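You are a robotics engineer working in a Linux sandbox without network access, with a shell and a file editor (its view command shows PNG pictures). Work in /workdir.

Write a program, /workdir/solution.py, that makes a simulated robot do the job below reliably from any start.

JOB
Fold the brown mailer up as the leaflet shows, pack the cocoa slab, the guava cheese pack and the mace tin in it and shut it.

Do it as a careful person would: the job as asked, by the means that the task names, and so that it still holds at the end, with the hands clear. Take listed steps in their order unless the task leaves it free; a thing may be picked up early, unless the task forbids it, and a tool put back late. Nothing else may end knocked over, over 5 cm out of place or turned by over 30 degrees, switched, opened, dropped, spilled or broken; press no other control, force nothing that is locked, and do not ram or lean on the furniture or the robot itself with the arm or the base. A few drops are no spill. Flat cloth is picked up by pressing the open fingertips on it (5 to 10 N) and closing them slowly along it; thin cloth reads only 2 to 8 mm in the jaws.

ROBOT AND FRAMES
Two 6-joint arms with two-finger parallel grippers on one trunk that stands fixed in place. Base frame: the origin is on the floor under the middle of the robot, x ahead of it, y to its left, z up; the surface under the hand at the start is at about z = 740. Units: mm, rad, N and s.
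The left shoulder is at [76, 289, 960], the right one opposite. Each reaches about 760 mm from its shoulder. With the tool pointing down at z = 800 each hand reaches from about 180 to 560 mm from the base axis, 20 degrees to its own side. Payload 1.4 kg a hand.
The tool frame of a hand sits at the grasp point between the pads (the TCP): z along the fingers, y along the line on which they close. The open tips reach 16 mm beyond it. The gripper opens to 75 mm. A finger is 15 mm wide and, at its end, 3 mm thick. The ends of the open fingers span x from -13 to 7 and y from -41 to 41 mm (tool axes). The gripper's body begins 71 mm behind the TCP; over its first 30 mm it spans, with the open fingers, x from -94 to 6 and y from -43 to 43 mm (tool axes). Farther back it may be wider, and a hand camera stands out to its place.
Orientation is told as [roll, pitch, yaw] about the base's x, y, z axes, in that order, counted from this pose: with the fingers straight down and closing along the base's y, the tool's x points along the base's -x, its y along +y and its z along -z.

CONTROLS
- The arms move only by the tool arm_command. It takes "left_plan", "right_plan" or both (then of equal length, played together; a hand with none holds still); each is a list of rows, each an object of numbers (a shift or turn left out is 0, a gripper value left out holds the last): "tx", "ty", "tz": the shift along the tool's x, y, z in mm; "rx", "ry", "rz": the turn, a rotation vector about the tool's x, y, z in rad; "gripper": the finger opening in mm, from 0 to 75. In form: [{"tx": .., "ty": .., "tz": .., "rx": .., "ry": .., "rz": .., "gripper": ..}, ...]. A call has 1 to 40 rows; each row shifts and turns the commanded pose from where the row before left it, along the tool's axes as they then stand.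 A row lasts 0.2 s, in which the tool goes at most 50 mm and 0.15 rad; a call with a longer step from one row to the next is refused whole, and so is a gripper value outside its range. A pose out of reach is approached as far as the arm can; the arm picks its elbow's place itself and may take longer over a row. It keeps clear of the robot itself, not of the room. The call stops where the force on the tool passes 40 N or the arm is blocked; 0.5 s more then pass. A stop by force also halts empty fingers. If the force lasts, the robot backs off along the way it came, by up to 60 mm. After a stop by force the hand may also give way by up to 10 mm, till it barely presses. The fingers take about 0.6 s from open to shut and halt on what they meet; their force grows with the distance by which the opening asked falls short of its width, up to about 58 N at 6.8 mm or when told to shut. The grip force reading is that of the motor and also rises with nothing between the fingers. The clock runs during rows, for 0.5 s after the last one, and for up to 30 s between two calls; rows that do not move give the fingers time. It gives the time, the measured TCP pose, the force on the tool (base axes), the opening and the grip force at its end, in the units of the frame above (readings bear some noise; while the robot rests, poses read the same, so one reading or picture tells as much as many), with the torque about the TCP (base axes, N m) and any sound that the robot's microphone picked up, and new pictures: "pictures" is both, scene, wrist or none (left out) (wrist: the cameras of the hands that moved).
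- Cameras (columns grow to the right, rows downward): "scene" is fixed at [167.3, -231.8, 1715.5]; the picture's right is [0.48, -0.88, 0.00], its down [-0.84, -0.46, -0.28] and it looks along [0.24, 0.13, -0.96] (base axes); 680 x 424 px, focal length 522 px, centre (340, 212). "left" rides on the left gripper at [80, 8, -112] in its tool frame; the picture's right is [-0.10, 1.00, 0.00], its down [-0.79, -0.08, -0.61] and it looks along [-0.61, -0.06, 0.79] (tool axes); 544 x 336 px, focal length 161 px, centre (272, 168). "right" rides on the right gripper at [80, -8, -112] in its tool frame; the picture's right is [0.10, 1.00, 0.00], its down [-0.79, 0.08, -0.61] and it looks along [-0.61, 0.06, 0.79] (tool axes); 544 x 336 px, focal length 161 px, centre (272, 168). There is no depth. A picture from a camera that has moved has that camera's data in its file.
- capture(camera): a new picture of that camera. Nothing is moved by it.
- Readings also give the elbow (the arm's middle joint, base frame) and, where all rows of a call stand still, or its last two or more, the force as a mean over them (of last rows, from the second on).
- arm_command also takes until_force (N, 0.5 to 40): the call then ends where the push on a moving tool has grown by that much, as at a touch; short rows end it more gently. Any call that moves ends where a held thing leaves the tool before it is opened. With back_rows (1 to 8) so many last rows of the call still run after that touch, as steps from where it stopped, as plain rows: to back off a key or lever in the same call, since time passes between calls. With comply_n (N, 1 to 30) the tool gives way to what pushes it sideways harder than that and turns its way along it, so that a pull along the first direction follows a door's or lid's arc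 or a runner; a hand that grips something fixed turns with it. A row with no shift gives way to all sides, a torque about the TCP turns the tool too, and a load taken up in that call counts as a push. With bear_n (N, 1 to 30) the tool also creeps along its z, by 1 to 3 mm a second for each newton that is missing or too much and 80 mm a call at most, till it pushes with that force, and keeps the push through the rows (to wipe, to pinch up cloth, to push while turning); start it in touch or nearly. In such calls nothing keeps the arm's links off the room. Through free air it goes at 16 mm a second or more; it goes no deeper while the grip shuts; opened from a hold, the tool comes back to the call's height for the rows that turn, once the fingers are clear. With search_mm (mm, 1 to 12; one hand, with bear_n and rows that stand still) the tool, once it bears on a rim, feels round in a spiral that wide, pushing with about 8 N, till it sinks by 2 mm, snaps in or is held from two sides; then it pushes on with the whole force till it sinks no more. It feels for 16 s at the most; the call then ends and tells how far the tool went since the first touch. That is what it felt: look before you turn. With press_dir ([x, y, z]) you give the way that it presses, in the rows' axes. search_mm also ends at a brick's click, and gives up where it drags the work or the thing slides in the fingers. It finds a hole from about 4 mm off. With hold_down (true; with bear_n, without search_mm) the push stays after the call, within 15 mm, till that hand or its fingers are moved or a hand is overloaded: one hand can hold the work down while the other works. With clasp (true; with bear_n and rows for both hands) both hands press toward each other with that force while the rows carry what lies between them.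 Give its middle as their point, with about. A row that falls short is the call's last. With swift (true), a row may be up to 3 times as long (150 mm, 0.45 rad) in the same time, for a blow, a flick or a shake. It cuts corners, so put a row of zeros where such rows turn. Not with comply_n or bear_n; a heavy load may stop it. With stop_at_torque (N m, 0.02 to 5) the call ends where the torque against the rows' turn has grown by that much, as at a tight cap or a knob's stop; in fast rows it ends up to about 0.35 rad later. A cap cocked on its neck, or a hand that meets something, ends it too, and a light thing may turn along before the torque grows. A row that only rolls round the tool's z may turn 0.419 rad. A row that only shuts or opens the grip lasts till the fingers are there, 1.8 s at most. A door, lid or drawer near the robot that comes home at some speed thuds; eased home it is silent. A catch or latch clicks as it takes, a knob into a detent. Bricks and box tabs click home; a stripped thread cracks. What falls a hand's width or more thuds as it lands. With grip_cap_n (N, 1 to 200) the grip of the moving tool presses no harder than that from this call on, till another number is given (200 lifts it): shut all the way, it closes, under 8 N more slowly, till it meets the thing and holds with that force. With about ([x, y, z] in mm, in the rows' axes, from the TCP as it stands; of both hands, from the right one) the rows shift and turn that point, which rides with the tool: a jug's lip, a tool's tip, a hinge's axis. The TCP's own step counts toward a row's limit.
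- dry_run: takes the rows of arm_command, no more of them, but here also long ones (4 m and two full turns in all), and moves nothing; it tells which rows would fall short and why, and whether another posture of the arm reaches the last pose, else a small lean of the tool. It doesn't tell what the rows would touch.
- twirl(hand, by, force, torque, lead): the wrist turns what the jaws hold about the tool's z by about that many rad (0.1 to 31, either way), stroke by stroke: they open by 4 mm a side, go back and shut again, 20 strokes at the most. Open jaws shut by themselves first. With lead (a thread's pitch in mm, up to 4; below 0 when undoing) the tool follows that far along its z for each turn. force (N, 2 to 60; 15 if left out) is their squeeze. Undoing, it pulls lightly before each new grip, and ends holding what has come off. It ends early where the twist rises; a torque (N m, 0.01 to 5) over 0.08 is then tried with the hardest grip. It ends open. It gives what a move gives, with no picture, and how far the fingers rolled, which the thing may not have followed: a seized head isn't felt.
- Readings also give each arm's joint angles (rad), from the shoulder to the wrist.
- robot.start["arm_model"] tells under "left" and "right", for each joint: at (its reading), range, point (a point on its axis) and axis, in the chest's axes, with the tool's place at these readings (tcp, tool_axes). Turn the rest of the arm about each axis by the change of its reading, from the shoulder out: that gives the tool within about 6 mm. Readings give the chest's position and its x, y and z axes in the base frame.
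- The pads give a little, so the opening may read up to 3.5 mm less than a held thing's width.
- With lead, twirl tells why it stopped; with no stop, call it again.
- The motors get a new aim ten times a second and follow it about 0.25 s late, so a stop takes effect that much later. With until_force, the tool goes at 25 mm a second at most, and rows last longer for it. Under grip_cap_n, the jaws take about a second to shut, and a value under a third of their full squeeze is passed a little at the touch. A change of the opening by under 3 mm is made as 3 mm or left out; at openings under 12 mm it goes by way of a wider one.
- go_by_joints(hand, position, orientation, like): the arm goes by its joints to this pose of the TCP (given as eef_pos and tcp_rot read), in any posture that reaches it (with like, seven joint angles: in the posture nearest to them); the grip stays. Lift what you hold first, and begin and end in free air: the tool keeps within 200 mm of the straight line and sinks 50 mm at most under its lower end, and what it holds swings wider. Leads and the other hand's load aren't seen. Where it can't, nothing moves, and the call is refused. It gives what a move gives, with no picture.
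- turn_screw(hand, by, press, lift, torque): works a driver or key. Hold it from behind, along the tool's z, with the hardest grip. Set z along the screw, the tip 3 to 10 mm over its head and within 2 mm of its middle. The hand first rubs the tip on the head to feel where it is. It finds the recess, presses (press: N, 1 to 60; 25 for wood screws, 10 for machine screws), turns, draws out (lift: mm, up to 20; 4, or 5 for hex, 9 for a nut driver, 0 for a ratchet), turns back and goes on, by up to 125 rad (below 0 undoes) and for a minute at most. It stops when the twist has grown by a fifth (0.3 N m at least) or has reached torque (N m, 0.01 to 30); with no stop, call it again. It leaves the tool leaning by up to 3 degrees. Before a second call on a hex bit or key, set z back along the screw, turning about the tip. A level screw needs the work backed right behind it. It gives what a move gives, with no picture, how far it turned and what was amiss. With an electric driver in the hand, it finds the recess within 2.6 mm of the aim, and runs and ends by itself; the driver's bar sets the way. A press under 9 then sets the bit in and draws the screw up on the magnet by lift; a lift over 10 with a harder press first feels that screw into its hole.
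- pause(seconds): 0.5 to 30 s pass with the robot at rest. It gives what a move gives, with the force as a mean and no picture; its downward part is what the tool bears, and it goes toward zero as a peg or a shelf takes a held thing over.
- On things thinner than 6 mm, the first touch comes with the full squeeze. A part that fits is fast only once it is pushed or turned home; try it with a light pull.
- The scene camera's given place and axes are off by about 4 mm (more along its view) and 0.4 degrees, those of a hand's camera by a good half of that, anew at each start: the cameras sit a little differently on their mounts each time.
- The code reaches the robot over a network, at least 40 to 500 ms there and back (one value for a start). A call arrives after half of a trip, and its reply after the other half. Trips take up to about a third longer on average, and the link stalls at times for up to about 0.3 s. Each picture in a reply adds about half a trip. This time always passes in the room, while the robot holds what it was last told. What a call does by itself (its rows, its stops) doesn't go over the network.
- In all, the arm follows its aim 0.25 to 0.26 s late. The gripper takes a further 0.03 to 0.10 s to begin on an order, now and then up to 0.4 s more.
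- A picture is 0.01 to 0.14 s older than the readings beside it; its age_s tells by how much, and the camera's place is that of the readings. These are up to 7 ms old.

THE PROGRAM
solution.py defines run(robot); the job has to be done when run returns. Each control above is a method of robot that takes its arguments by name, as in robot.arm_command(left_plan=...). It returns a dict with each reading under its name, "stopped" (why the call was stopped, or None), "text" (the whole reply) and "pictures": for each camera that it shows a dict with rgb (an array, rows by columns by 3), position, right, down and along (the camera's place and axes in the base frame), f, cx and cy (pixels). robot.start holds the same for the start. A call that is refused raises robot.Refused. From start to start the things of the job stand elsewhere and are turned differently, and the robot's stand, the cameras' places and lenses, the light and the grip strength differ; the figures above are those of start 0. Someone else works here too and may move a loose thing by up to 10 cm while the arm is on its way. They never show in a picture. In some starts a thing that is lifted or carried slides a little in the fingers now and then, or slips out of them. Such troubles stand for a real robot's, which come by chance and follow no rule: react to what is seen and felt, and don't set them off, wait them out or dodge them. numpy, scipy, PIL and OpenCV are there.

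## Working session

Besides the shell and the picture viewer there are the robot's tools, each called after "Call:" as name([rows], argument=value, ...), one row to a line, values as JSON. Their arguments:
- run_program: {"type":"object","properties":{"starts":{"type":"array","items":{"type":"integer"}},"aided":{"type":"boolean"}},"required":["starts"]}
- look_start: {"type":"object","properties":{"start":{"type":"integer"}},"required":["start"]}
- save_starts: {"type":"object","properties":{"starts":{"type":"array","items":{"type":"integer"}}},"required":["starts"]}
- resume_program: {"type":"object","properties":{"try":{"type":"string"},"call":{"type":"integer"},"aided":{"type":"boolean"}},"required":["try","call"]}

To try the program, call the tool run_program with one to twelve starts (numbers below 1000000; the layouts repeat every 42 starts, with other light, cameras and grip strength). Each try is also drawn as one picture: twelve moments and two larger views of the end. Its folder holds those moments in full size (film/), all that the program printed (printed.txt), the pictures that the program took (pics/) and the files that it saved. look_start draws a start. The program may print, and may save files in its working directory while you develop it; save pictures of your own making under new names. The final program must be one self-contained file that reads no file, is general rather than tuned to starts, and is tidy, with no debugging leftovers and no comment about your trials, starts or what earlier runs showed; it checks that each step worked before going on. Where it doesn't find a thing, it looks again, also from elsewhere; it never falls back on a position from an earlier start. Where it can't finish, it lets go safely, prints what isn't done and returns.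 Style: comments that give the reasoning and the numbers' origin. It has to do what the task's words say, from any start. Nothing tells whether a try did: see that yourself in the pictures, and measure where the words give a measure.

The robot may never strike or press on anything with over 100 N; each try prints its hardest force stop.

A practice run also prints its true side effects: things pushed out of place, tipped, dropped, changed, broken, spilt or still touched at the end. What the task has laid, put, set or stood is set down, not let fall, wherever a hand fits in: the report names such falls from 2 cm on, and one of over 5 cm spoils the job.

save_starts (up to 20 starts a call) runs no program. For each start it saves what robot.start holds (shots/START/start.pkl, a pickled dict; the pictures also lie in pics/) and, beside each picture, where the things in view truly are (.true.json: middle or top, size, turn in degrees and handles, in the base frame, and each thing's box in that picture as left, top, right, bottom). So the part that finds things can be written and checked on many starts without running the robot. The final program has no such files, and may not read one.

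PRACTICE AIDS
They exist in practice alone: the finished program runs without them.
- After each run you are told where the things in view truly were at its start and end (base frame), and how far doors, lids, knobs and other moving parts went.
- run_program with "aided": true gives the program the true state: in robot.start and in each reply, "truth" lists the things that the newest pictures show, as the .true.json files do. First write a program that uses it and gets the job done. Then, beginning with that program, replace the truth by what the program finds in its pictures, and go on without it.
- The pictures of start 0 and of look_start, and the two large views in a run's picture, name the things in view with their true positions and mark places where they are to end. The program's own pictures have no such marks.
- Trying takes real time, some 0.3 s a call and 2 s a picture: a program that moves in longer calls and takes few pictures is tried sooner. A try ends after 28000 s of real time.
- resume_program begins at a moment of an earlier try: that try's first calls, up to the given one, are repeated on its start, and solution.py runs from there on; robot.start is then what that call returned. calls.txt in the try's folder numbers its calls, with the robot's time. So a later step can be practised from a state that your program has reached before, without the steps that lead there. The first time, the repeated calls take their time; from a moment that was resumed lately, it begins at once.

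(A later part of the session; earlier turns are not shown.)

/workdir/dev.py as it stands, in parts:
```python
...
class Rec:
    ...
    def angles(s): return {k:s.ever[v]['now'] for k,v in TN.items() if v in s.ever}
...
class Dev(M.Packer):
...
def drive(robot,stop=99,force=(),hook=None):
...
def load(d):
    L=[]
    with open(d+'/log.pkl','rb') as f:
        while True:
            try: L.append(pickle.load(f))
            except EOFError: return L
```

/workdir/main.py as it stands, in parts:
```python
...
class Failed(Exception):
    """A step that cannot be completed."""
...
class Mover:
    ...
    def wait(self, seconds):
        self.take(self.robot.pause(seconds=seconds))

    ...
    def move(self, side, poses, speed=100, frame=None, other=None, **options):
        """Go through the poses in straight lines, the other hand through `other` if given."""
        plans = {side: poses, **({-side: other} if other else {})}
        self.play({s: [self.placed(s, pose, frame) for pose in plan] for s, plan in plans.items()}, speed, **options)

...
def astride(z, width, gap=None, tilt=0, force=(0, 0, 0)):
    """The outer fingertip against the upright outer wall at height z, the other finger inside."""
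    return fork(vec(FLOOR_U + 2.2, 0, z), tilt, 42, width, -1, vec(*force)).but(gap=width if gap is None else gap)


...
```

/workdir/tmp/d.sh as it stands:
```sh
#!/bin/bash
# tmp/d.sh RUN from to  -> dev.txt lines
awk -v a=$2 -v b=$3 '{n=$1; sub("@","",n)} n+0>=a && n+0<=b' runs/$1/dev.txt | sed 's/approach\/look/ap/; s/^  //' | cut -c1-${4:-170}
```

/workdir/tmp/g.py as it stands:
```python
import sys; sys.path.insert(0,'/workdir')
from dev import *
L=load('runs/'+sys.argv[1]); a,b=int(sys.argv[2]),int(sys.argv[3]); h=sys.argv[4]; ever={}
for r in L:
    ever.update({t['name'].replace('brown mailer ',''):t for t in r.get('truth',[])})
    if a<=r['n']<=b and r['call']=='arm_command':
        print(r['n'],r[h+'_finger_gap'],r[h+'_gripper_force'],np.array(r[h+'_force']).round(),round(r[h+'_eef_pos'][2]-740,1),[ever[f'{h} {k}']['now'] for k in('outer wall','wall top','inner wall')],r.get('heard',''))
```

```bash
cd /workdir && tmp/d.sh 078_start22 410 570 150 | grep -v "/ap ok"
```

```text
@410 908s STEP packing the cocoa slab
@410 908s try 1: the cocoa slab could not be packed
418 925s insist/put_in/pick cocoa=(548,351,759,70,1) l[360 148  15]g44.9
419 931s insist/put_in cocoa=(386,232,766,-90,0) l[224 -14  21]g44.9
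420 see r insist/put_in/look ok 1 0.85/88 [-10  -1   0] t+:85/90 i+:95/89
421 934s insist/put_in cocoa=(388,10,821,-90,10) l[ 2 -3 79]g44.9
422 937s insist/put_in/put lid=-2 at=(393,2,742,-91,0) cocoa=(400,5,755,-90,11) l[-2 10 13]g44.9
423 939s insist/put_in/put at=(389,3,741,-90,0) cocoa=(398,5,751,-89,0) l[ 1  8 84]g54.0
@424 942s STEP packing the guava cheese pack
@424 942s try 1: the guava cheese pack could not be packed
431 958s insist/put_in/pick guava=(298,382,748,38,0) l[386 -97   2]g42.0
432 959s insist/put_in/pick guava=(295,381,767,38,1) l[ 384 -100   21]g42.0
433 963s insist/put_in guava=(383,233,770,-90,1) l[225 -13  24]g42.0
434 see r insist/put_in/look ok 1 0.86/91 [-11  -2   0] flap:5/-0 t+:85/90 i+:95/89
435 967s insist/put_in guava=(382,11,822,-90,10) l[ 2 -3 80]g42.0
436 969s insist/put_in/put guava=(387,8,769,-90,10) l[ 0  3 27]g42.0
437 971s insist/put_in/put at=(387,3,741,-90,0) guava=(387,9,767,-90,0) l[ 1  4 85]g50.8
@438 974s STEP packing the mace tin
@438 974s try 1: the mace tin could not be packed
446 989s insist/put_in/pick mace =(463,-303,763,169,1) r[307  79  22]g43.5
447 993s insist/put_in mace =(375,-222,767,-90,1) r[220 -13  26]g43.5
448 see l insist/put_in/look ok 1 0.85/85 [-8 -2  1] t+:85/90 i+:95/89
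449 997s insist/put_in mace =(386,-1,822,-89,11) r[-3 -1 83]g43.5
450 998s insist/put_in/put mace =(390,4,787,-89,11) r[-6  4 48]g43.5
451 1000s insist/put_in/put mace =(391,4,783,-88,0) r[-4  1 89]g53.3
@452 1003s STEP the right wing
@452 1003s try 1: a wing would not stay in
462 1027s insist/push_wing/sweep lid=-9 w+=172 r[ 35  58 122]g0.0
464 1032s insist/push_wing/sweep w+=96 r[ 89   7 111]g0.0
465 1034s insist/push_wing lid=-2 r[159  -4 127]g0.0
469 1041s insist/push_wing/look cocoa=(396,5,751,-90,0)
469 see r insist/push_wing/look ok 1 0.88/118 [-6 -3  0] lid:-2/-1 t+:85/90 i+:95/89 w+:95/96
@469 1041s STEP the left wing
@469 1041s try 1: a wing would not stay in
479 1065s insist/push_wing/sweep lid=-8 w-=172 l[ 39  56 119]g0.0
481 1070s insist/push_wing/sweep w-=95 l[ 92   7 108]g0.0
482 1071s insist/push_wing lid=-2 l[163  -3 123]g0.0
486 see l insist/push_wing/look ok 1 0.94/115 [-4 -1 -1] lid:-3/-1 t+:85/90 i+:95/89 w-:95/95
@486 1079s STEP shutting the lid
@486 1079s try 1: the flap would not bend
492 1095s insist/bend_flap B=90 lid=8 flap=69 at=(405,5,741,-89,0) cocoa=(412,8,751,-88,0) guava=(402,11,767,-89,0) mace =(406,6,783,-88,0) r[ 22  22 
494 1111s insist/bend_flap lid=1 flap=40 at=(402,5,741,-90,0) cocoa=(410,7,751,-89,0) guava=(399,11,767,-90,0) mace =(403,6,783,-89,0) r[ 54  -3 225]g
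496 see r bend_flap/measure_lid/look ok 1 0.97/91 [-10  -3   0] lid:4/1 flap:41/40 t+:85/90 i+:95/89
@496 1116s try 1: the lid would not stay shut
502 see l insist/tuck ok 1 0.89/88 [-8 -1  0] lid:3/1 flap:40/40 t+:85/90 i+:95/89
503 1128s insist/tuck/follow lid=5 flap=46 r[ 14  13 192]g70.1
504 see l insist/tuck ok 1 0.84/82 [-8 -1  0] lid:7/5 flap:46/46 t+:85/90 i+:95/89
505 1129s insist/tuck/follow lid=10 flap=50 r[ 16   2 183]g70.1
506 see l insist/tuck ok 1 0.86/79 [-8 -1  0] lid:13/10 flap:68/50 t+:85/90 i+:95/89
507 1131s insist/tuck/follow lid=12 flap=59 r[ 17  -2 175]g70.1
508 see l insist/tuck ok 1 0.88/82 [-9 -1  0] lid:15/12 flap:56/59 t+:85/90 i+:95/89
509 1132s insist/tuck/follow lid=16 flap=74 r[ 16 -11 161]g70.1
510 see l insist/tuck ok 1 0.90/78 [-9 -1  0] lid:19/16 flap:71/74 t+:85/90 i+:95/89
511 1134s insist/tuck/follow lid=18 flap=91 r[ 16 -13 150]g70.1
512 see l insist/tuck ok 1 0.94/76 [-9 -1  0] lid:20/18 flap:90/91 t+:85/90 i+:95/89
513 1135s insist/tuck/follow lid=15 flap=96 r[ 16  -7 150]g58.4
514 see l insist/tuck ok 1 0.94/76 [-9 -1  0] lid:18/15 flap:95/96 t+:85/90 i+:95/89
515 1137s insist/tuck/follow flap=105 r[ 16  -5 146]g48.3
516 see l insist/tuck ok 1 0.95/76 [-9 -1  0] lid:17/15 flap:104/105 t+:85/90 i+:95/89
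517 1139s insist/tuck/follow lid=17 flap=112 r[ 15  -7 141]g45.6
518 see l insist/tuck ok 1 0.96/75 [-9 -1  0] lid:20/17 flap:109/112 t+:85/90 i+:95/89
519 1140s insist/tuck/follow lid=13 flap=119 r[ 15 -10 131]g45.4
520 see l insist/tuck ok 1 0.96/75 [-9 -1  0] lid:15/13 flap:112/119 t+:85/90 i+:95/89
521 1142s insist/tuck/follow flap=123 r[ 14 -11 127]g44.9
522 see l insist/tuck ok 1 0.96/77 [-9 -1  0] lid:16/13 flap:113/123 t+:85/90 i+:95/89
523 1144s insist/tuck/follow lid=15 flap=125 r[ 14 -13 124]g42.4
524 see l insist/tuck ok 1 0.94/73 [-9 -1  0] lid:18/15 flap:125/125 t+:85/90 i+:95/89
525 1146s insist/tuck/follow lid=19 r[ 13 -17 120]g42.6
526 see l insist/tuck ok 1 0.98/74 [-9 -1  0] lid:23/20 flap:112/125 t+:85/90 i+:95/89
527 1147s insist/tuck/follow lid=30 r[ 13 -26 110]g42.8
528 see l insist/tuck ok 1 0.99/71 [-9 -1  0] lid:33/30 flap:113/124 t+:85/90 i+:95/89
529 1149s insist/tuck/follow lid=44 flap=118 r[ 12 -37  99]g42.8
530 see l insist/tuck ok 1 0.94/74 [-9 -2  0] lid:45/44 flap:112/118 t+:85/90 i+:95/89
531 1150s insist/tuck/follow lid=53 flap=115 r[ 13 -42  90]g42.8
532 see l insist/tuck ok 1 0.96/65 [-9 -2  0] lid:55/53 flap:113/114 t+:85/90 i+:95/89
533 1152s insist/tuck/follow lid=57 r[17 -1 99]g43.3
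534 see l insist/tuck ok 1 0.94/59 [-9 -2  0] lid:59/57 flap:114/114 t+:85/90 i+:95/89
535 1153s insist/tuck/follow lid=61 r[18  0 93]g43.5
536 see l insist/tuck ok 1 0.93/55 [-9 -1  0] lid:63/61 flap:109/115 t+:85/90 i+:95/89
537 1155s insist/tuck/follow lid=64 flap=113 at=(409,6,741,-90,0) cocoa=(416,8,751,-89,0) guava=(406,12,767,-90,0) mace =(410,7,783,-89,0) r[16  5 91]
538 see l insist/tuck ok 1 0.96/54 [-9 -2  0] lid:66/64 flap:109/113 t+:85/90 i+:95/89
539 1156s insist/tuck/follow lid=66 flap=111 r[16  4 89]g43.5
540 see l insist/tuck ok 1 0.98/55 [-9 -2  0] lid:68/66 flap:110/111 t+:85/90 i+:95/89
541 1157s insist/tuck/follow lid=70 flap=104 r[16  6 85]g51.4
542 see l insist/tuck ok 1 1.01/53 [-9 -2  0] lid:72/70 flap:109/104 t+:85/90 i+:95/89
544 see l insist/tuck ok 1 0.97/57 [-9 -2  1] lid:71/69 flap:109/104 t+:85/90 i+:95/89
545 1161s insist/tuck/follow lid=79 flap=99 at=(403,5,741,-92,0) cocoa=(411,8,751,-92,0) guava=(400,12,767,-92,0) mace =(404,7,783,-91,0) r[14  2 75]g
546 see l insist/tuck ok 1 0.94/61 [-9 -1  0] lid:82/79 flap:124/99 t+:85/90 i+:95/89
547 1162s insist/tuck/follow lid=83 flap=96 at=(393,5,741,-95,0) cocoa=(402,8,751,-94,0) guava=(392,12,767,-95,0) mace =(395,6,783,-94,0) r[16 -8 72]g
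548 see l insist/tuck ok 1 0.98/66 [-8 -2  0] lid:86/83 flap:118/96 t+:85/90 i+:95/89
549 1164s insist/tuck/follow lid=92 flap=88 r[16 -9 65]g74.8
550 see l insist/tuck ok 1 1.01/65 [-8 -2  0] lid:95/92 flap:82/88 t+:85/90 i+:95/89
552 see l insist/tuck ok 1 1.01/66 [-8 -1  0] lid:96/92 flap:82/88 t+:85/90 i+:95/89
557 see r tuck/measure_lid/look ok 1 0.97/75 [-11  -2   0] lid:89/92 flap:98/88 t+:85/90 i+:95/89
```

```bash
cd /workdir && cat > solution.py <<'EOF'
import sys; sys.path.insert(0,'/workdir')
from dev import *
from main import *
def squeeze(s,side):
    arm=s.arms[side]
    def f(): return f"{arm.gap}/{s.robot.r[arm.name+'_gripper_force']:.0f}"
    def hard(cap=32):
        widths = [w for w in (40, 33, 26, 20, 15, 11) if w < arm.gap] + [10] * 5
        s.move(side, [astride(16, width, 0) for width in widths], 60, grip_cap_n=cap)
    hard(); print(f())
    for cap in 200,32:
      for ask in 9.0,8.5,8.0,7.4:
        o=[]
        for k in range(4):
            s.move(side,[astride(22,9,13)]*2,grip_cap_n=cap); s.move(side,[astride(22,9,ask)]*4); o.append(f())
        print('from13 cap',cap,'ask',ask,*o)
    for cap in 200,32:
      for ask in 8.5,7.6:
        o=[]
        for k in range(3):
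            s.move(side,[astride(22,9,13)]*2,grip_cap_n=cap); s.move(side,[astride(22,9,0 if cap<100 else 4)]*5); a=f(); s.move(side,[astride(22,9,ask)]*4); o.append(a+'>'+f())
        print('fromhard cap',cap,'ask',ask,*o)
    print(s.robot.angles())
    raise Failed('x')
def run(robot):
    Dev.squeeze_side=squeeze
    drive(robot)
EOF
```

```text
(no output)
```

Call:
resume_program(try="076_start22", call=281, aided=true)

```text
start 22: the program ran to its end; ended at 637 s after 17 calls; force stops 0; side effects: spice mailer front is still touched; spice mailer left side is still touched; spice mailer left inner is still touched; picture: runs/079_start22/film.png
truly, at the start (base frame, mm): brown mailer middle [489.0, -30.0, 741.0], turned 41.0 degrees; cocoa slab middle [651.0, 362.0, 748.0], turned 72.0 degrees; brown mailer inside top [486.0, -27.0, 743.0], turned 41.0 degrees; guava cheese pack middle [300.0, 380.0, 748.0], turned 39.0 degrees; mace tin middle [468.0, -304.0, 748.0], turned 169.0 degrees; brown mailer tuck flap middle [328.0, 154.0, 741.0], turned to -0.0 degrees (shut 90.0, open 0.0); brown mailer left back ear middle [357.0, -35.0, 741.0], turned to 0.0 degrees (shut 90.0, open 0.0); brown mailer left wall top middle [374.0, -130.0, 741.0], turned to -0.0 degrees (shut 90.0, open 0.0); brown mailer left inner wall middle [348.0, -153.0, 741.0], turned to -0.0 degrees (shut 90.0, open 0.0); brown mailer lid middle [379.0, 95.0, 741.0], turned to -0.0 degrees (shut 90.0, open 0.0); brown mailer left outer wall middle [401.0, -106.0, 741.0], turned to -0.0 degrees (shut 90.0, open 0.0); brown mailer right lid wing middle [452.0, 158.0, 741.0], turned to 0.0 degrees (shut 90.0, open 0.0); brown mailer left lid wing middle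 [307.0, 32.0, 741.0], turned to 0.0 degrees (shut 90.0, open 0.0); brown mailer back wall middle [434.0, 33.0, 741.0], turned to -0.0 degrees (shut 90.0, open 0.0); brown mailer left front ear middle [466.0, -160.0, 741.0], turned to -0.0 degrees (shut 90.0, open 0.0); brown mailer right back ear middle [512.0, 99.0, 741.0], turned to 0.0 degrees (shut 90.0, open 0.0)
truly, at the end (base frame, mm): brown mailer middle [397.0, -1.0, 742.0], turned -90.0 degrees; cocoa slab middle [554.0, 352.0, 748.0], turned 71.0 degrees; brown mailer inside top [401.0, -1.0, 743.0], turned -90.0 degrees; guava cheese pack middle [300.0, 380.0, 748.0], turned 39.0 degrees; mace tin middle [468.0, -304.0, 748.0], turned 169.0 degrees; brown mailer left inner wall middle [397.0, 76.0, 777.0], turned to 112.0 degrees (shut 90.0, open 0.0); brown mailer left outer wall middle [397.0, 82.0, 774.0], turned to 90.0 degrees (shut 90.0, open 0.0); brown mailer left back ear middle [426.0, 79.0, 773.0], turned to 89.6 degrees (shut 90.0, open 0.0); brown mailer left wall top middle [397.0, 79.0, 808.0], turned to 68.0 degrees (shut 90.0, open 0.0); brown mailer left front ear middle [368.0, 79.0, 773.0], turned to 89.5 degrees (shut 90.0, open 0.0); brown mailer right front ear middle [332.0, -100.0, 773.0], turned to -36.7 degrees (shut 90.0, open 0.0); brown mailer front wall middle [345.0, -1.0, 774.0], turned to 90.1 degrees (shut 90.0, open 0.0); brown mailer back wall middle [449.0, -1.0, 774.0], turned to 88.4 degrees (shut 90.0, open 0.0); brown mailer right outer wall middle [397.0, -117.0, 742.0], turned to 0.6 degrees (shut 90.0, open 0.0); brown mailer left lid wing middle [451.0, 95.0, 856.0], turned to 0.6 degrees (shut 90.0, open 0.0); brown mailer right back ear middle [456.0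, -103.0, 772.0], turned to -17.6 degrees (shut 90.0, open 0.0)
truly, parts that move: brown mailer tuck flap turns from 90 (shut) to 0 (open) degrees: -0 at the start, -0 to -0 on the way, -0 at the end; brown mailer left back ear turns from 90 (shut) to 0 (open) degrees: 0 at the start, 0 to 93.5 on the way, 89.6 at the end; brown mailer left wall top turns from 90 (shut) to 0 (open) degrees: -0 at the start, -0 to 98.3 on the way, 68 at the end; brown mailer left inner wall turns from 90 (shut) to 0 (open) degrees: -0 at the start, -0 to 112 on the way, 112 at the end; brown mailer lid turns from 90 (shut) to 0 (open) degrees: -0 at the start, -0 to 0.2 on the way, 0.2 at the end; brown mailer left outer wall turns from 90 (shut) to 0 (open) degrees: -0 at the start, -0 to 90.4 on the way, 90 at the end; brown mailer right lid wing turns from 90 (shut) to 0 (open) degrees: 0 at the start, 0 to 0.1 on the way, 0.1 at the end; brown mailer left lid wing turns from 90 (shut) to 0 (open) degrees: 0 at the start, 0 to 0.6 on the way, 0.6 at the end
8.6/34
   294 insist/lock_side STOP row 3 (left hand): the held thing left the tool; the commanded pose is 
   294 MISHAP stopped in row 3 (left hand): the held t
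   295 insist/let_go STOP row 1 (left hand): the held thing left the tool; the commanded pose is 
6@281[0, 0, 0, 1] FAIL Mishap stopped in row 1 (left hand): the held thing left the tool; the commanded pose is now the measured one n=298 636s real 71s
```

```bash
cd /workdir && python tmp/g.py 079_start22 291 299 left; python - <<'EOF'
import sys; sys.path.insert(0,'/workdir')
from dev import *
for r in load('runs/079_start22'):
    if r['n'] in(294,): print(r['text'][:1500])
EOF
```

```text
291 44.7 0.8 [-1.  2.  3.] 46.0 [88.8, 98.0, 45.6] 
292 8.6 34.3 [-0. -2.  2.] 45.6 [90.0, 69.4, 110.7] 
293 12.6 0.1 [ 0. -1. -2.] 47.6 [89.8, 69.6, 107.9] 
294 12.8 0.1 [ 2. -2. -2.] 48.0 [89.8, 69.6, 107.7] 
295 8.4 53.8 [ 1.  0. -1.] 48.0 [90.0, 68.0, 112.0] 
time_s: 635.3
left_eef_pos: [397.9, 67.1, 788.0]
left_tcp_rot: [-0.028, -0.801, 0.038]
left_force: [1.9, -2.4, -1.7]
left_mean force: [0.54, -0.5, -0.49]
left_torque: [0.05, 0.02, 0.07]
left_finger_gap: 12.8
left_gripper_force: 0.1
left_joint angles: [0.749, 0.48, 0.0, 2.246, -0.232, 2.082, 0.6]
left_elbow: [164.1, 203.1, 1193.9]
right_eef_pos: [348.7, -53.7, 793.1]
right_tcp_rot: [-0.023, -0.872, 1.611]
right_force: [0.7, 0.5, -0.2]
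right_mean force: [-0.84, -0.26, 8.1]
right_torque: [0.01, 0.01, -0.01]
right_finger_gap: 2.7
right_gripper_force: 22.5
right_joint angles: [0.471, 0.449, 0.0, 2.271, -0.063, 0.813, -0.934]
right_elbow: [180.0, -239.0, 1197.9]
left joints allow a turn about the tool's z of: [2.793, -1.396]
chest position: [-0.0, 0.0, 959.8]
chest axes: [[1.0, 0.0, 0.0], [0.0, 1.0, 0.0], [0.0, 0.0, 1.0]]
stopped in row 3 (left hand): the held thing left the tool; the commanded pose is now the measured one
```

```bash
cd /workdir && cat > solution.py <<'EOF'
import sys; sys.path.insert(0,'/workdir')
from dev import *
from main import *
def squeeze(s,side):
    arm=s.arms[side]
    def f(): return f"{arm.gap}/{s.robot.r[arm.name+'_gripper_force']:.0f}"
    def mv(p,**k):
        try: s.move(side,p,**k); return f()
        except Mishap: return 'STOP'+f()
    def hard(cap=32):
        widths = [w for w in (40, 33, 26, 20, 15, 11) if w < arm.gap] + [10] * 5
        s.move(side, [astride(16, width, 0) for width in widths], 60, grip_cap_n=cap)
    hard(); print(f())
    for cap in 32,200:
      for ask in 9.0,8.3,7.5:
        o=[]
        for k in range(4):
            mv([astride(22,9,14)]*3); a=mv([astride(22,9,ask)]*4,grip_cap_n=cap); s.wait(1); o.append(a+'>'+f())
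        print('from14 cap',cap,'ask',ask,*o)
    for cap in 5,7,7.9,9:
        o=[]
        for k in range(4):
            mv([astride(22,9,14)]*3); a=mv([astride(22,9,0)]*6,grip_cap_n=cap); s.wait(2); o.append(a+'>'+f())
        print('cap',cap,*o)
    for ask in 8.5,7.6:
        o=[]
        for k in range(3):
            mv([astride(22,9,14)]*3); a=mv([astride(22,9,0)]*6,grip_cap_n=40); o.append(a+'>'+mv([astride(22,9,ask)]*4))
        print('fromhard ask',ask,*o)
    print(s.robot.angles())
    raise Failed('x')
def run(robot):
    Dev.squeeze_side=squeeze
    drive(robot)
EOF
```

```text
(no output)
```

Call:
resume_program(try="076_start22", call=281, aided=true)

```text
start 22: the program ran to its end; ended at 884 s after 152 calls; force stops 0; side effects: spice mailer front is still touched; spice mailer left side is still touched; spice mailer left inner is still touched; picture: runs/080_start22/film.png
truly, at the start (base frame, mm): brown mailer middle [489.0, -30.0, 741.0], turned 41.0 degrees; cocoa slab middle [651.0, 362.0, 748.0], turned 72.0 degrees; brown mailer inside top [486.0, -27.0, 743.0], turned 41.0 degrees; guava cheese pack middle [300.0, 380.0, 748.0], turned 39.0 degrees; mace tin middle [468.0, -304.0, 748.0], turned 169.0 degrees; brown mailer tuck flap middle [328.0, 154.0, 741.0], turned to -0.0 degrees (shut 90.0, open 0.0); brown mailer left back ear middle [357.0, -35.0, 741.0], turned to 0.0 degrees (shut 90.0, open 0.0); brown mailer left wall top middle [374.0, -130.0, 741.0], turned to -0.0 degrees (shut 90.0, open 0.0); brown mailer left inner wall middle [348.0, -153.0, 741.0], turned to -0.0 degrees (shut 90.0, open 0.0); brown mailer lid middle [379.0, 95.0, 741.0], turned to -0.0 degrees (shut 90.0, open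 0.0); brown mailer left outer wall middle [401.0, -106.0, 741.0], turned to -0.0 degrees (shut 90.0, open 0.0); brown mailer right lid wing middle [452.0, 158.0, 741.0], turned to 0.0 degrees (shut 90.0, open 0.0); brown mailer left lid wing middle [307.0, 32.0, 741.0], turned to 0.0 degrees (shut 90.0, open 0.0); brown mailer back wall middle [434.0, 33.0, 741.0], turned to -0.0 degrees (shut 90.0, open 0.0); brown mailer left front ear middle [466.0, -160.0, 741.0], turned to -0.0 degrees (shut 90.0, open 0.0); brown mailer right back ear middle [512.0, 99.0, 741.0], turned to 0.0 degrees (shut 90.0, open 0.0)
truly, at the end (base frame, mm): brown mailer middle [396.0, 1.0, 742.0], turned -90.0 degrees; cocoa slab middle [554.0, 352.0, 748.0], turned 71.0 degrees; brown mailer inside top [400.0, 1.0, 743.0], turned -90.0 degrees; guava cheese pack middle [300.0, 380.0, 748.0], turned 39.0 degrees; mace tin middle [468.0, -304.0, 748.0], turned 169.0 degrees; brown mailer left inner wall middle [396.0, 77.0, 776.0], turned to 99.7 degrees (shut 90.0, open 0.0); brown mailer left outer wall middle [396.0, 84.0, 774.0], turned to 89.8 degrees (shut 90.0, open 0.0); brown mailer left back ear middle [425.0, 81.0, 773.0], turned to 89.5 degrees (shut 90.0, open 0.0); brown mailer left front ear middle [367.0, 80.0, 773.0], turned to 89.5 degrees (shut 90.0, open 0.0); brown mailer left wall top middle [396.0, 81.0, 807.0], turned to 80.7 degrees (shut 90.0, open 0.0); brown mailer right front ear middle [332.0, -98.0, 773.0], turned to -36.7 degrees (shut 90.0, open 0.0); brown mailer front wall middle [345.0, 0.0, 774.0], turned to 89.8 degrees (shut 90.0, open 0.0); brown mailer back wall middle [449.0, 1.0, 774.0], turned to 88.6 degrees (shut 90.0, open 0.0); brown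 mailer right outer wall middle [397.0, -115.0, 742.0], turned to 0.3 degrees (shut 90.0, open 0.0); brown mailer left lid wing middle [450.0, 97.0, 856.0], turned to 0.6 degrees (shut 90.0, open 0.0); brown mailer right back ear middle [456.0, -100.0, 772.0], turned to -17.6 degrees (shut 90.0, open 0.0)
truly, parts that move: brown mailer tuck flap turns from 90 (shut) to 0 (open) degrees: -0 at the start, -0 to -0 on the way, -0 at the end; brown mailer left back ear turns from 90 (shut) to 0 (open) degrees: 0 at the start, 0 to 93.5 on the way, 89.5 at the end; brown mailer left wall top turns from 90 (shut) to 0 (open) degrees: -0 at the start, -0 to 98.4 on the way, 80.7 at the end; brown mailer left inner wall turns from 90 (shut) to 0 (open) degrees: -0 at the start, -0 to 112.4 on the way, 99.7 at the end; brown mailer lid turns from 90 (shut) to 0 (open) degrees: -0 at the start, -0 to 0.2 on the way, 0.2 at the end; brown mailer left outer wall turns from 90 (shut) to 0 (open) degrees: -0 at the start, -0 to 90.4 on the way, 89.8 at the end; brown mailer right lid wing turns from 90 (shut) to 0 (open) degrees: 0 at the start, 0 to 0.1 on the way, 0.1 at the end; brown mailer left lid wing turns from 90 (shut) to 0 (open) degrees: 0 at the start, 0 to 0.6 on the way, 0.6 at the end
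8.6/37
from14 cap 32 ask 9.0 10.1/5>10.1/5 8.6/25>9.0/20 8.8/24>9.2/4 9.2/4>9.2/4
from14 cap 32 ask 8.3 8.6/34>8.6/34 8.8/25>8.8/26 9.0/9>9.0/9 9.2/5>9.2/5
from14 cap 32 ask 7.5 8.6/27>8.6/28 9.0/10>9.0/8 8.6/27>8.6/27 9.0/9>9.0/9
   339 insist/lock_side STOP row 3 (left hand): the held thing left the tool; the commanded pose is 
from14 cap 200 ask 9.0 9.9/9>9.2/5 9.9/7>9.2/5 9.9/7>9.9/7 STOP11.8/0>8.8/26
from14 cap 200 ask 8.3 8.6/28>8.6/28 9.0/9>9.0/10 9.2/5>9.2/5 9.9/7>9.2/4
from14 cap 200 ask 7.5 8.6/28>8.6/27 9.0/9>9.0/9 8.6/29>8.6/29 9.0/9>9.0/9
cap 5 8.8/23>8.8/22 10.3/4>10.3/4 8.8/22>8.8/22 10.3/3>10.3/3
cap 7 8.8/22>8.8/21 8.8/24>8.8/24 8.8/24>8.8/24 8.8/24>8.8/24
cap 7.9 8.8/24>8.8/23 8.8/27>8.8/28 8.8/28>8.8/28 8.8/28>8.8/28
cap 9 8.8/27>8.8/28 9.2/11>9.2/11 9.2/11>9.2/11 9.2/11>9.2/11
fromhard ask 8.5 8.6/36>8.6/36 8.6/37>8.6/37 8.6/37>8.6/36
fromhard ask 7.6 8.6/39>8.6/39 8.6/38>8.6/38 8.6/37>8.6/37
{'front': 89.8, 'back': 88.6, 'lid': 0.2, 'flap': -0.2, 'front ear+': -36.7, 'back ear+': -17.6, 'outer+': 0.3, 'top+': 1.1, 'inner+': 1.9, 'wing+': 0.1, 'front ear-': 89.5, 'back ear-': 89.5, 'outer-': 89.8, 'top-': 80.7, 'inner-': 99.7, 'wing-': 0.6}
6@281[0, 0, 0, 1] FAIL Failed x n=433 883s real 656s
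```

```bash
cd /workdir && python tmp/g.py 080_start22 292 432 left | awk '$2<12' | awk '{print $1,$2,$3,$(NF-2),$(NF-1),$NF}' | paste - - 
```

```text
292 8.6 36.6 [90.0, 68.5, 111.5]	294 10.1 4.6 [89.9, 69.3, 109.5]
297 8.6 24.6 [90.1, 67.6, 112.4]	300 8.8 23.8 [90.0, 70.2, 109.9]
303 9.2 3.9 [90.0, 70.4, 109.6]	306 8.6 34.1 [90.0, 70.5, 109.6]
309 8.8 25.2 [90.0, 70.2, 109.8]	312 9.0 8.7 [90.0, 70.1, 109.9]
315 9.2 5.2 [90.0, 70.4, 109.6]	318 8.6 26.9 [90.0, 70.3, 109.8]
321 9.0 9.6 [90.0, 70.1, 109.9]	324 8.6 27.4 [90.0, 70.1, 109.9]
327 9.0 9.3 [90.0, 70.1, 109.9]	330 9.9 9.0 [90.0, 69.1, 109.8]
333 9.9 7.4 [90.0, 69.2, 109.7]	336 9.9 7.3 [90.0, 69.2, 109.6]
339 11.8 0.0 [89.9, 69.6, 109.1]	342 8.6 28.1 [90.0, 70.4, 109.7]
345 9.0 9.4 [90.0, 70.1, 110.0]	348 9.2 5.1 [90.0, 70.2, 109.8]
351 9.9 7.0 [90.0, 69.1, 109.8]	354 8.6 27.5 [90.0, 70.8, 109.3]
357 9.0 9.3 [90.0, 70.0, 110.1]	360 8.6 28.7 [90.0, 70.3, 109.8]
363 9.0 9.2 [90.0, 70.1, 109.9]	366 8.8 22.6 [90.0, 69.8, 110.2]
369 10.3 3.5 [89.9, 69.4, 109.2]	372 8.8 22.0 [90.0, 69.7, 110.3]
375 10.3 3.3 [89.9, 69.3, 109.3]	378 8.8 21.7 [90.0, 69.7, 110.3]
381 8.8 23.9 [90.1, 70.2, 109.9]	384 8.8 23.8 [90.0, 70.2, 109.9]
387 8.8 24.1 [90.0, 70.2, 109.9]	390 8.8 23.6 [90.1, 71.3, 108.8]
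393 8.8 27.4 [90.1, 74.9, 105.3]	396 8.8 28.5 [90.0, 76.3, 104.0]
399 8.8 27.9 [90.1, 77.3, 103.0]	402 8.8 27.3 [90.1, 78.1, 102.2]
405 9.2 11.2 [90.0, 78.8, 101.5]	408 9.2 11.1 [90.0, 79.8, 100.6]
411 9.2 11.2 80.2, 100.1] click	414 8.6 36.4 [90.0, 80.3, 100.1]
415 8.6 36.3 [90.0, 80.3, 100.1]	417 8.6 37.0 [90.0, 80.4, 99.9]
418 8.6 36.8 [90.0, 80.4, 99.9]	420 8.6 37.0 [89.9, 80.4, 99.9]
421 8.6 36.4 [89.9, 80.4, 99.9]	423 8.6 39.0 [89.8, 80.5, 99.9]
424 8.6 39.1 [89.8, 80.5, 99.9]	426 8.6 37.8 [89.8, 80.6, 99.8]
427 8.6 38.4 [89.8, 80.6, 99.8]	429 8.6 37.0 [89.8, 80.7, 99.7]
430 8.6 37.0 [89.8, 80.7, 99.7]	
```

```bash
cd /workdir && grep -n "ranges\|look(" src/*.py dev.py | grep -v "^src/30" | cut -c1-220; cat src/70_table.py
```

```text
src/60_watch.py:150:    def see(self, side, ranges):
src/60_watch.py:154:            fit = track(view, self.mailer, self.loose, ranges, span)
src/60_watch.py:160:    def look(self, side, lookout=None, ranges=None):
src/60_watch.py:165:            if self.see(side, ranges or {}):
src/60_watch.py:176:            self.look(side, pose)
src/70_table.py:221:            self.look(side)
src/80_fold.py:185:        self.look(side, FROM_CORNER)
src/80_fold.py:202:        self.look(side, rocker(2.5, 75).shifted(0, 0, 14))
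src/80_fold.py:220:        self.look(side, facing(vec(50, -60, 10), aimed(45, 0, 90), 130), {'front': (0, 120)})
src/80_fold.py:246:        self.look(side, facing(vec(50, 70, 50), aimed(40, 0, 90), 170), {'back': (0, 115)})
src/80_fold.py:296:            self.look(-side, FROM_CORNER)
src/80_fold.py:314:        self.look(side, facing(vec(80, 0, 30), aimed(50, 10, 80), 130), {'back': (50, 110), name: (-40, 130)})
src/80_fold.py:393:            return self.look(side, FROM_CORNER, dict(zip(creases, [(0, 100), (0, 100), (0, 130)])))
src/90_close.py:62:        self.look(-side)
src/90_close.py:93:        self.look(side, facing(vec(40, 30, 110), aimed(60, 60, 40), 150), {'lid': (-15, 30), name: (-10, 130)})
src/90_close.py:101:        self.look(side, facing(vec(40, 0, 110), aimed(30, 0, 90), 170), {'lid': (-15, 100), 'flap': (-10, 130)})
dev.py:49:    def see(s,side,ranges):
dev.py:51:        pickle.dump((view.rgb,view.camera,np.median(s.tints[side],0),before,s.loose,ranges,s.robot.angles(),s.robot.ever.get('brown mailer'),who()),open(f'see{s.robot.n}.pkl','wb'))
dev.py:54:        try: ok=super().see(side,ranges)
dev.py:57:        bad=' '.join(f'{sh(k)}:{v:.0f}/{T[k]:.0f}' for k,v in f.mailer.angles.items() if k in T and (k in ranges or abs(v-T[k])>5))
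# ---------------------------------------------------------------- clearing the table and laying the blank out

def ahead(u, v, z, lean):
    return Pose(vec(u, v, z), attitude(vec(0, sin(lean), -cos(lean)), -EY), 0)


# Two rounds of views that cover the table within reach; the second is used if the first fails.
SURVEYS = [[ahead(130, 330, 250, 10), Pose(vec(250, 330, 250), aimed(88, 0, 0), 0),
            Pose(vec(430, 330, 230), aimed(88, 0, 0), 0), ahead(340, 400, 230, 20)],
           [ahead(420, 300, 250, 0), Pose(vec(400, 440, 200), aimed(80, 0, 30), 0),
            Pose(vec(230, 420, 250), aimed(80, 0, -30), 0), ahead(200, 280, 250, -10)]]


def take(tilt, lift=0):
    """The jaws across a good, in its frame, with the camera over its near end."""
    return Pose(vec(-3, 0, 4 + lift), attitude(vec(-sin(tilt), 0, -cos(tilt)), EX), 70)


def touch(pose, force):
    """Land lightly first: a force that built up in the air would shift the landing."""
    return [pose.shifted(0, 0, 6), pose.pressing(1), pose.pressing(1), pose.pressing(force)]


class Clearer(Watcher):
    """Finds everything, moves the goods out of the way and drags the blank to where both
    hands can work on it."""
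    PACKING_TILT = 25  # the fingers' slanted backs then clear the box's side wall

    def __init__(self, robot):
        super().__init__(robot)
        self.goods = {}
        self.lead_side = -1    # the hand that raises the back wall; the lid is turned its way
        self.turntable = None  # where the blank is turned

    def survey(self, poses):
        shots = []
        for pose in poses:
            for side in sorted(HAND, key=lambda s: s * self.arms[s].tcp[1]):
                self.travel(side, pose, BENCH)
            shots += [(side, self.snap(side)) for side in HAND]
        return shots

    def note_goods(self, views, names):
        """Note where these goods are; False if one is missing."""
        found = {name: min((find_good(view, name) for view in views), key=itemgetter(0)) for name in names}
        self.goods.update({name: place for name, (misfit, place) in found.items() if misfit < 12})
        return all(misfit < 12 for misfit, _ in found.values())

    def take_stock(self):
        shots = []
        for poses in SURVEYS:
            shots += self.survey(poses)
            views = [self.view(*shot) for shot in shots]
            score, blank = find_blank(views)
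            if score < .45:
                continue
            self.believe(1, blank)
            self.note_goods(views, GOODS)
            self.board = find_leaflet(views, blank, self.goods.values())
            if min([self.calibrate(side) for side in HAND]) < 2:
                continue
            # With the arms' errors known, the same pictures give a much truer map.
            views = [self.view(*shot) for shot in shots]
            if self.note_goods(views, GOODS):
                self.board = find_leaflet(views, find_blank(views)[1], self.goods.values())
                return self.choose_places()
        raise Failed('the blank and the three goods were not all found')

    def choose_places(self):
        """As far from the trunk as the leaflet allows, for the hands need room on that side.
        Turning the lid 20 degrees aside gains room for the hand that goes behind it."""
        def room(side, x):
            blank = self.mailer.at(x, -20 * side, -90 - 20 * side)
            corners = [(-55, 275), (55, 275), (-128, 190), (90, 325), (170, 320)]
            return on_map(self.board, np.array([vec(u * side, v, 0) for u, v in corners]) @ blank.axes.T + blank.origin).min()

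        options = [(min(room(side, x), 15), x, -side) for side in HAND for x in range(325, 376, 5)]
        _, x, other = max(options)
        self.lead_side = side = -other
        self.work = self.mailer.at(x, -20 * side, -90 - 20 * side)
        spots = [vec(x, y, TABLE) for x in range(420, 329, -10) for y in (10, 40, -20)]
        self.turntable = max(spots, key=lambda spot: min(on_map(self.board, spot), BLANK_RADIUS + 15))

    # The goods

    def hand_for(self, place):
        return 1 if place.origin[1] < 0 else -1

    def radial(self, side, point):
        """A frame at this point in which the hand comes from its shoulder."""
        x, y, _ = (self.arms[side].chain.points[0] - point) * side
        return BENCH.at(*point[:2], np.arctan2(y, x) / DEG)

    def grip_for(self, place, tilts):
        """A tilt, and the good's frame either way round, with which the hand can take it."""
        side = self.hand_for(place)
        frames = [place.at(*place.origin[:2], place.yaw + flip) for flip in (0, 180)]
        frames.sort(key=lambda frame: abs(wrap(frame.yaw - self.radial(side, place.origin).yaw)))
        return next(((tilt, frame) for tilt in tilts for frame in frames
                     if all(self.reaches(side, take(tilt, lift), frame) for lift in (0, 60))), None)

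    def sight(self, name):
        """Look at a good from close by, and again if it is not where it was."""
        for poses in [None] + SURVEYS:
            if poses and not self.note_goods([self.view(*shot) for shot in self.survey(poses)], [name]):
                continue
            side = self.hand_for(self.goods[name])
            if apart(self.arms[-side].tcp, self.goods[name].origin) < 330:
                self.aside(-side)
            # Glare on its top may hide it from one of these directions, not from all.
            for axes, distance in [(aimed(65, 0, 0), 110), (aimed(45, 0, 0), 170), (aimed(88, 0, 60), 120),
                                   (aimed(88, 0, -60), 120), (aimed(45, 0, 80), 200), (aimed(65, 0, 0), 150)]:
                pose, frame = facing(UP * 8, axes, distance).but(gap=70), self.radial(side, self.goods[name].origin)
                if self.reaches(side, pose, frame):
                    self.travel(side, pose, frame)
                    misfit, place = find_good(self.view(side, self.snap(side)), name)
                    if misfit < 8:
                        moved, self.goods[name] = apart(place.origin, self.goods[name].origin), place
                        if misfit < 3.5 and moved < 40:
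                            return place
        raise Failed(f'the {name} is not to be seen')

    def has(self, side, name):
        return self.arms[side].holding and abs(self.arms[side].gap - GOODS[name][1]) < 7

    def pick(self, name, tilt, frame, lift):
        """Take a good, gently enough for soft food, and lift it."""
        side = self.hand_for(frame)
        self.travel(side, take(tilt, 60), frame)
        misfit, place = find_good(self.view(side, self.snap(side)), name)
        if misfit < 3.5:
            self.goods[name] = place
            if apart(place.origin, frame.origin) > 12:
                return False
            frame = frame.at(*place.origin[:2], frame.yaw + wrap(2 * (place.yaw - frame.yaw)) / 2)
        self.move(side, [take(tilt, 30), take(tilt), take(tilt)], 80, frame)
        self.move(side, [take(tilt).but(gap=0)] * 8, frame=frame, grip_cap_n=7)
        self.arms[side].holding = take(tilt)
        if not self.has(side, name):
            self.let_go(side)
            return False
        self.move(side, [take(tilt, lift).but(gap=None)], frame=frame)
        return True

    def put(self, side, name, pose, frame, lift):
        """Set the good down from above; False if it is no longer in the jaws."""
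        arm, pose = self.arms[side], pose.but(gap=None)
        self.move(side, [pose] * 2, 60, frame)
        held = self.has(side, name)
        arm.holding = None
        self.move(side, [pose.but(gap=GOODS[name][1] + 9)] * 3 + [pose.shifted(0, 0, lift)], frame=frame)
        return held

    def in_the_way(self, point):
        """Whether the blank, on its way to the work place, or a hand at work would come there."""
        start = self.mailer
        way = [replace(start, origin=start.origin + (self.turntable - start.middle) * part) for part in np.linspace(0, 1, 8)]
        if any(start.angles.values()):
            way = [start]
        return (min(apart(point, self.turntable), apart(point, self.work.middle)) < BLANK_RADIUS + 80
                or min(card_distance(blank.frames(), point[None])[0] for blank in way) < 65)

    def free_spot(self, name, side, tilt):
        """A frame out of the way, where that hand can set the good down and take it for packing."""
        others = [place.origin for other, place in self.goods.items() if other != name]
        spots = [vec(x, -side * u, TABLE) for x in range(360, 541, 20) for u in range(300, 521 if side > 0 else 411, 20)]
        for spot in sorted(spots, key=lambda spot: apart(spot, vec(360, -side * 370, 0))):
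            frame = self.radial(side, spot)
            if (all(apart(spot, other) > 105 for other in others) and not self.in_the_way(spot)
                    and all(self.reaches(side, take(t, 60), frame) for t in (tilt, self.PACKING_TILT))):
                return frame
        return None

    def slide_good(self, name):
        """Slide a good that the jaws cannot take toward the hand's best reach, under a fingertip."""
        place = self.goods[name]
        side = self.hand_for(place)
        way = vec(400, -side * 330, TABLE) - place.origin
        frames = [self.radial(side, place.origin + unit(way) * length) for length in (0, 110)]
        for axes in aimed(65, 0, 0), aimed(45, 0, 0), aimed(88, 0, 90), aimed(88, 0, -90), aimed(35, 0, 0), aimed(105, 0, 90):
            pose = Pose(vec(0, 0, THICK), axes, 0)
            if all(self.reaches(side, pose.shifted(0, 0, lift), frame) for frame in frames for lift in (0, 30)):
                self.travel(side, pose.shifted(0, 0, 30), frames[0])
                self.move(side, touch(pose, 3), 60, frames[0])
                self.move(side, [pose.pressing(3), pose, pose.shifted(0, 0, 40)], 60, frames[1])
                self.goods[name] = replace(place, origin=frames[1].origin)
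                return
        raise Failed(f'the {name} is out of reach')

    def set_aside(self, name, may_shuffle=True):
        """One try at moving a good to a free spot."""
        place = self.sight(name)
        side, grip = self.hand_for(place), self.grip_for(place, (self.PACKING_TILT, 10, 40, -12, -22))
        if not grip:
            return self.slide_good(name)
        spot = self.free_spot(name, side, grip[0])
        if not spot:
            neighbour = min(set(self.goods) - {name}, key=lambda other: apart(self.goods[other].origin, vec(440, -side * 360, 0)))
            if not may_shuffle:
                raise Failed(f'there is no room for the {name}')
            return self.set_aside(neighbour, False)
        # Carried just over the other goods, it has no way to fall.
        if self.pick(name, *grip, 22):
            self.move(side, [take(grip[0], 22).but(gap=None)], 120, spot)
            if self.put(side, name, take(grip[0], 1), spot, 60):
                self.goods[name] = spot

    def clear_table(self):
        for name in sorted(GOODS, key=lambda name: -abs(self.goods[name].origin[1])):
            self.persist(f'the {name} stays in the way', partial(self.set_aside, name),
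                         lambda: not self.in_the_way(self.goods[name].origin)
                         and self.grip_for(self.goods[name], [self.PACKING_TILT]), 6)

    # The blank

    def find_flat(self):
        """Look at the blank after it has been moved; the picture also improves the arm's model."""
        self.forget_place()
        side = self.hand_for(self.mailer)
        if not self.learn(side, self.snap(side)):
            self.look(side)

    def drag(self):
        """One stroke toward the work place: first to the turntable, there round by up to 50
        degrees.  Two fingertips draw the blank along, or one where the other cannot reach."""
        blank, twist = self.mailer, wrap(self.work.yaw - self.mailer.yaw)
        last = abs(twist) < 25
        goal = self.work.middle if last else self.turntable
        twist = np.clip(twist, -50, 50) if apart(blank.middle, goal) < 60 else 0
        frames = [BENCH.at(*(blank.middle + (goal - blank.middle) * part)[:2], -90 + twist * (part - .5))
                  for part in np.linspace(0, 1, 5)]
        tips = {}
        for side in HAND:
            # The widest spread at which the fingertip is well inside the card.
            for u in range(110, 50, -5):
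                tips[side] = Pose(vec(u, 0, CARD), attitude(vec(-.3, 0, -1), vec(1, -.5, 0)), 0)
                around = self.placed(side, tips[side], frames[0]).point + 14 * np.c_[COMPASS.T, np.zeros(24)]
                if card_distance(blank.frames(), around).max() < 2:
                    break
        if not all(self.reaches(side, tips[side].shifted(0, 0, 50), frames[0]) for side in HAND):
            side = self.hand_for(blank)
            tips = {side: tips[side].but(point=vec(0, 0, CARD))}
            self.aside(-side)
        for side in sorted(tips, key=lambda s: apart(self.arms[s].tcp, blank.middle)):
            self.travel(side, tips[side].shifted(0, 0, 50), frames[0])
        self.find_flat()
        if apart(self.mailer.middle, blank.middle) > 12:
            return

        def go(frame, poses, speed=60):
            self.play({side: [self.placed(side, pose, frame) for pose in poses(side)] for side in tips}, speed)

        force, lead = 7 / len(tips), dict.fromkeys(tips, np.zeros(3))
        go(frames[0], lambda side: touch(tips[side], force))
        self.play({side: [self.placed(side, tips[side].pressing(force), f) for f in frames[1:]] for side in tips}, 60)
        for _ in range(2):  # the soft arms lag by a centimetre or two
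            for side in tips:
                lead[side] = lead[side] + (tips[side].point - self.where(side, frame=frames[-1]).point) * (1, 1, 0)
            go(frames[-1], lambda side: [tips[side].pressing(force).shifted(*lead[side])])
        go(frames[-1], lambda side: [tips[side], tips[side].shifted(0, 0, 90)], 100)
        axes = turn(UP, twist) @ blank.axes
        self.believe(1, replace(blank, origin=goal - axes[:, 1] * 45, axes=axes))
        self.find_flat()

    def lay_out(self):
        self.persist('the blank could not be dragged into place', self.drag, lambda: not self.astray(10, 4), 14)
        for side in HAND:
            self.calibrate(side)
```

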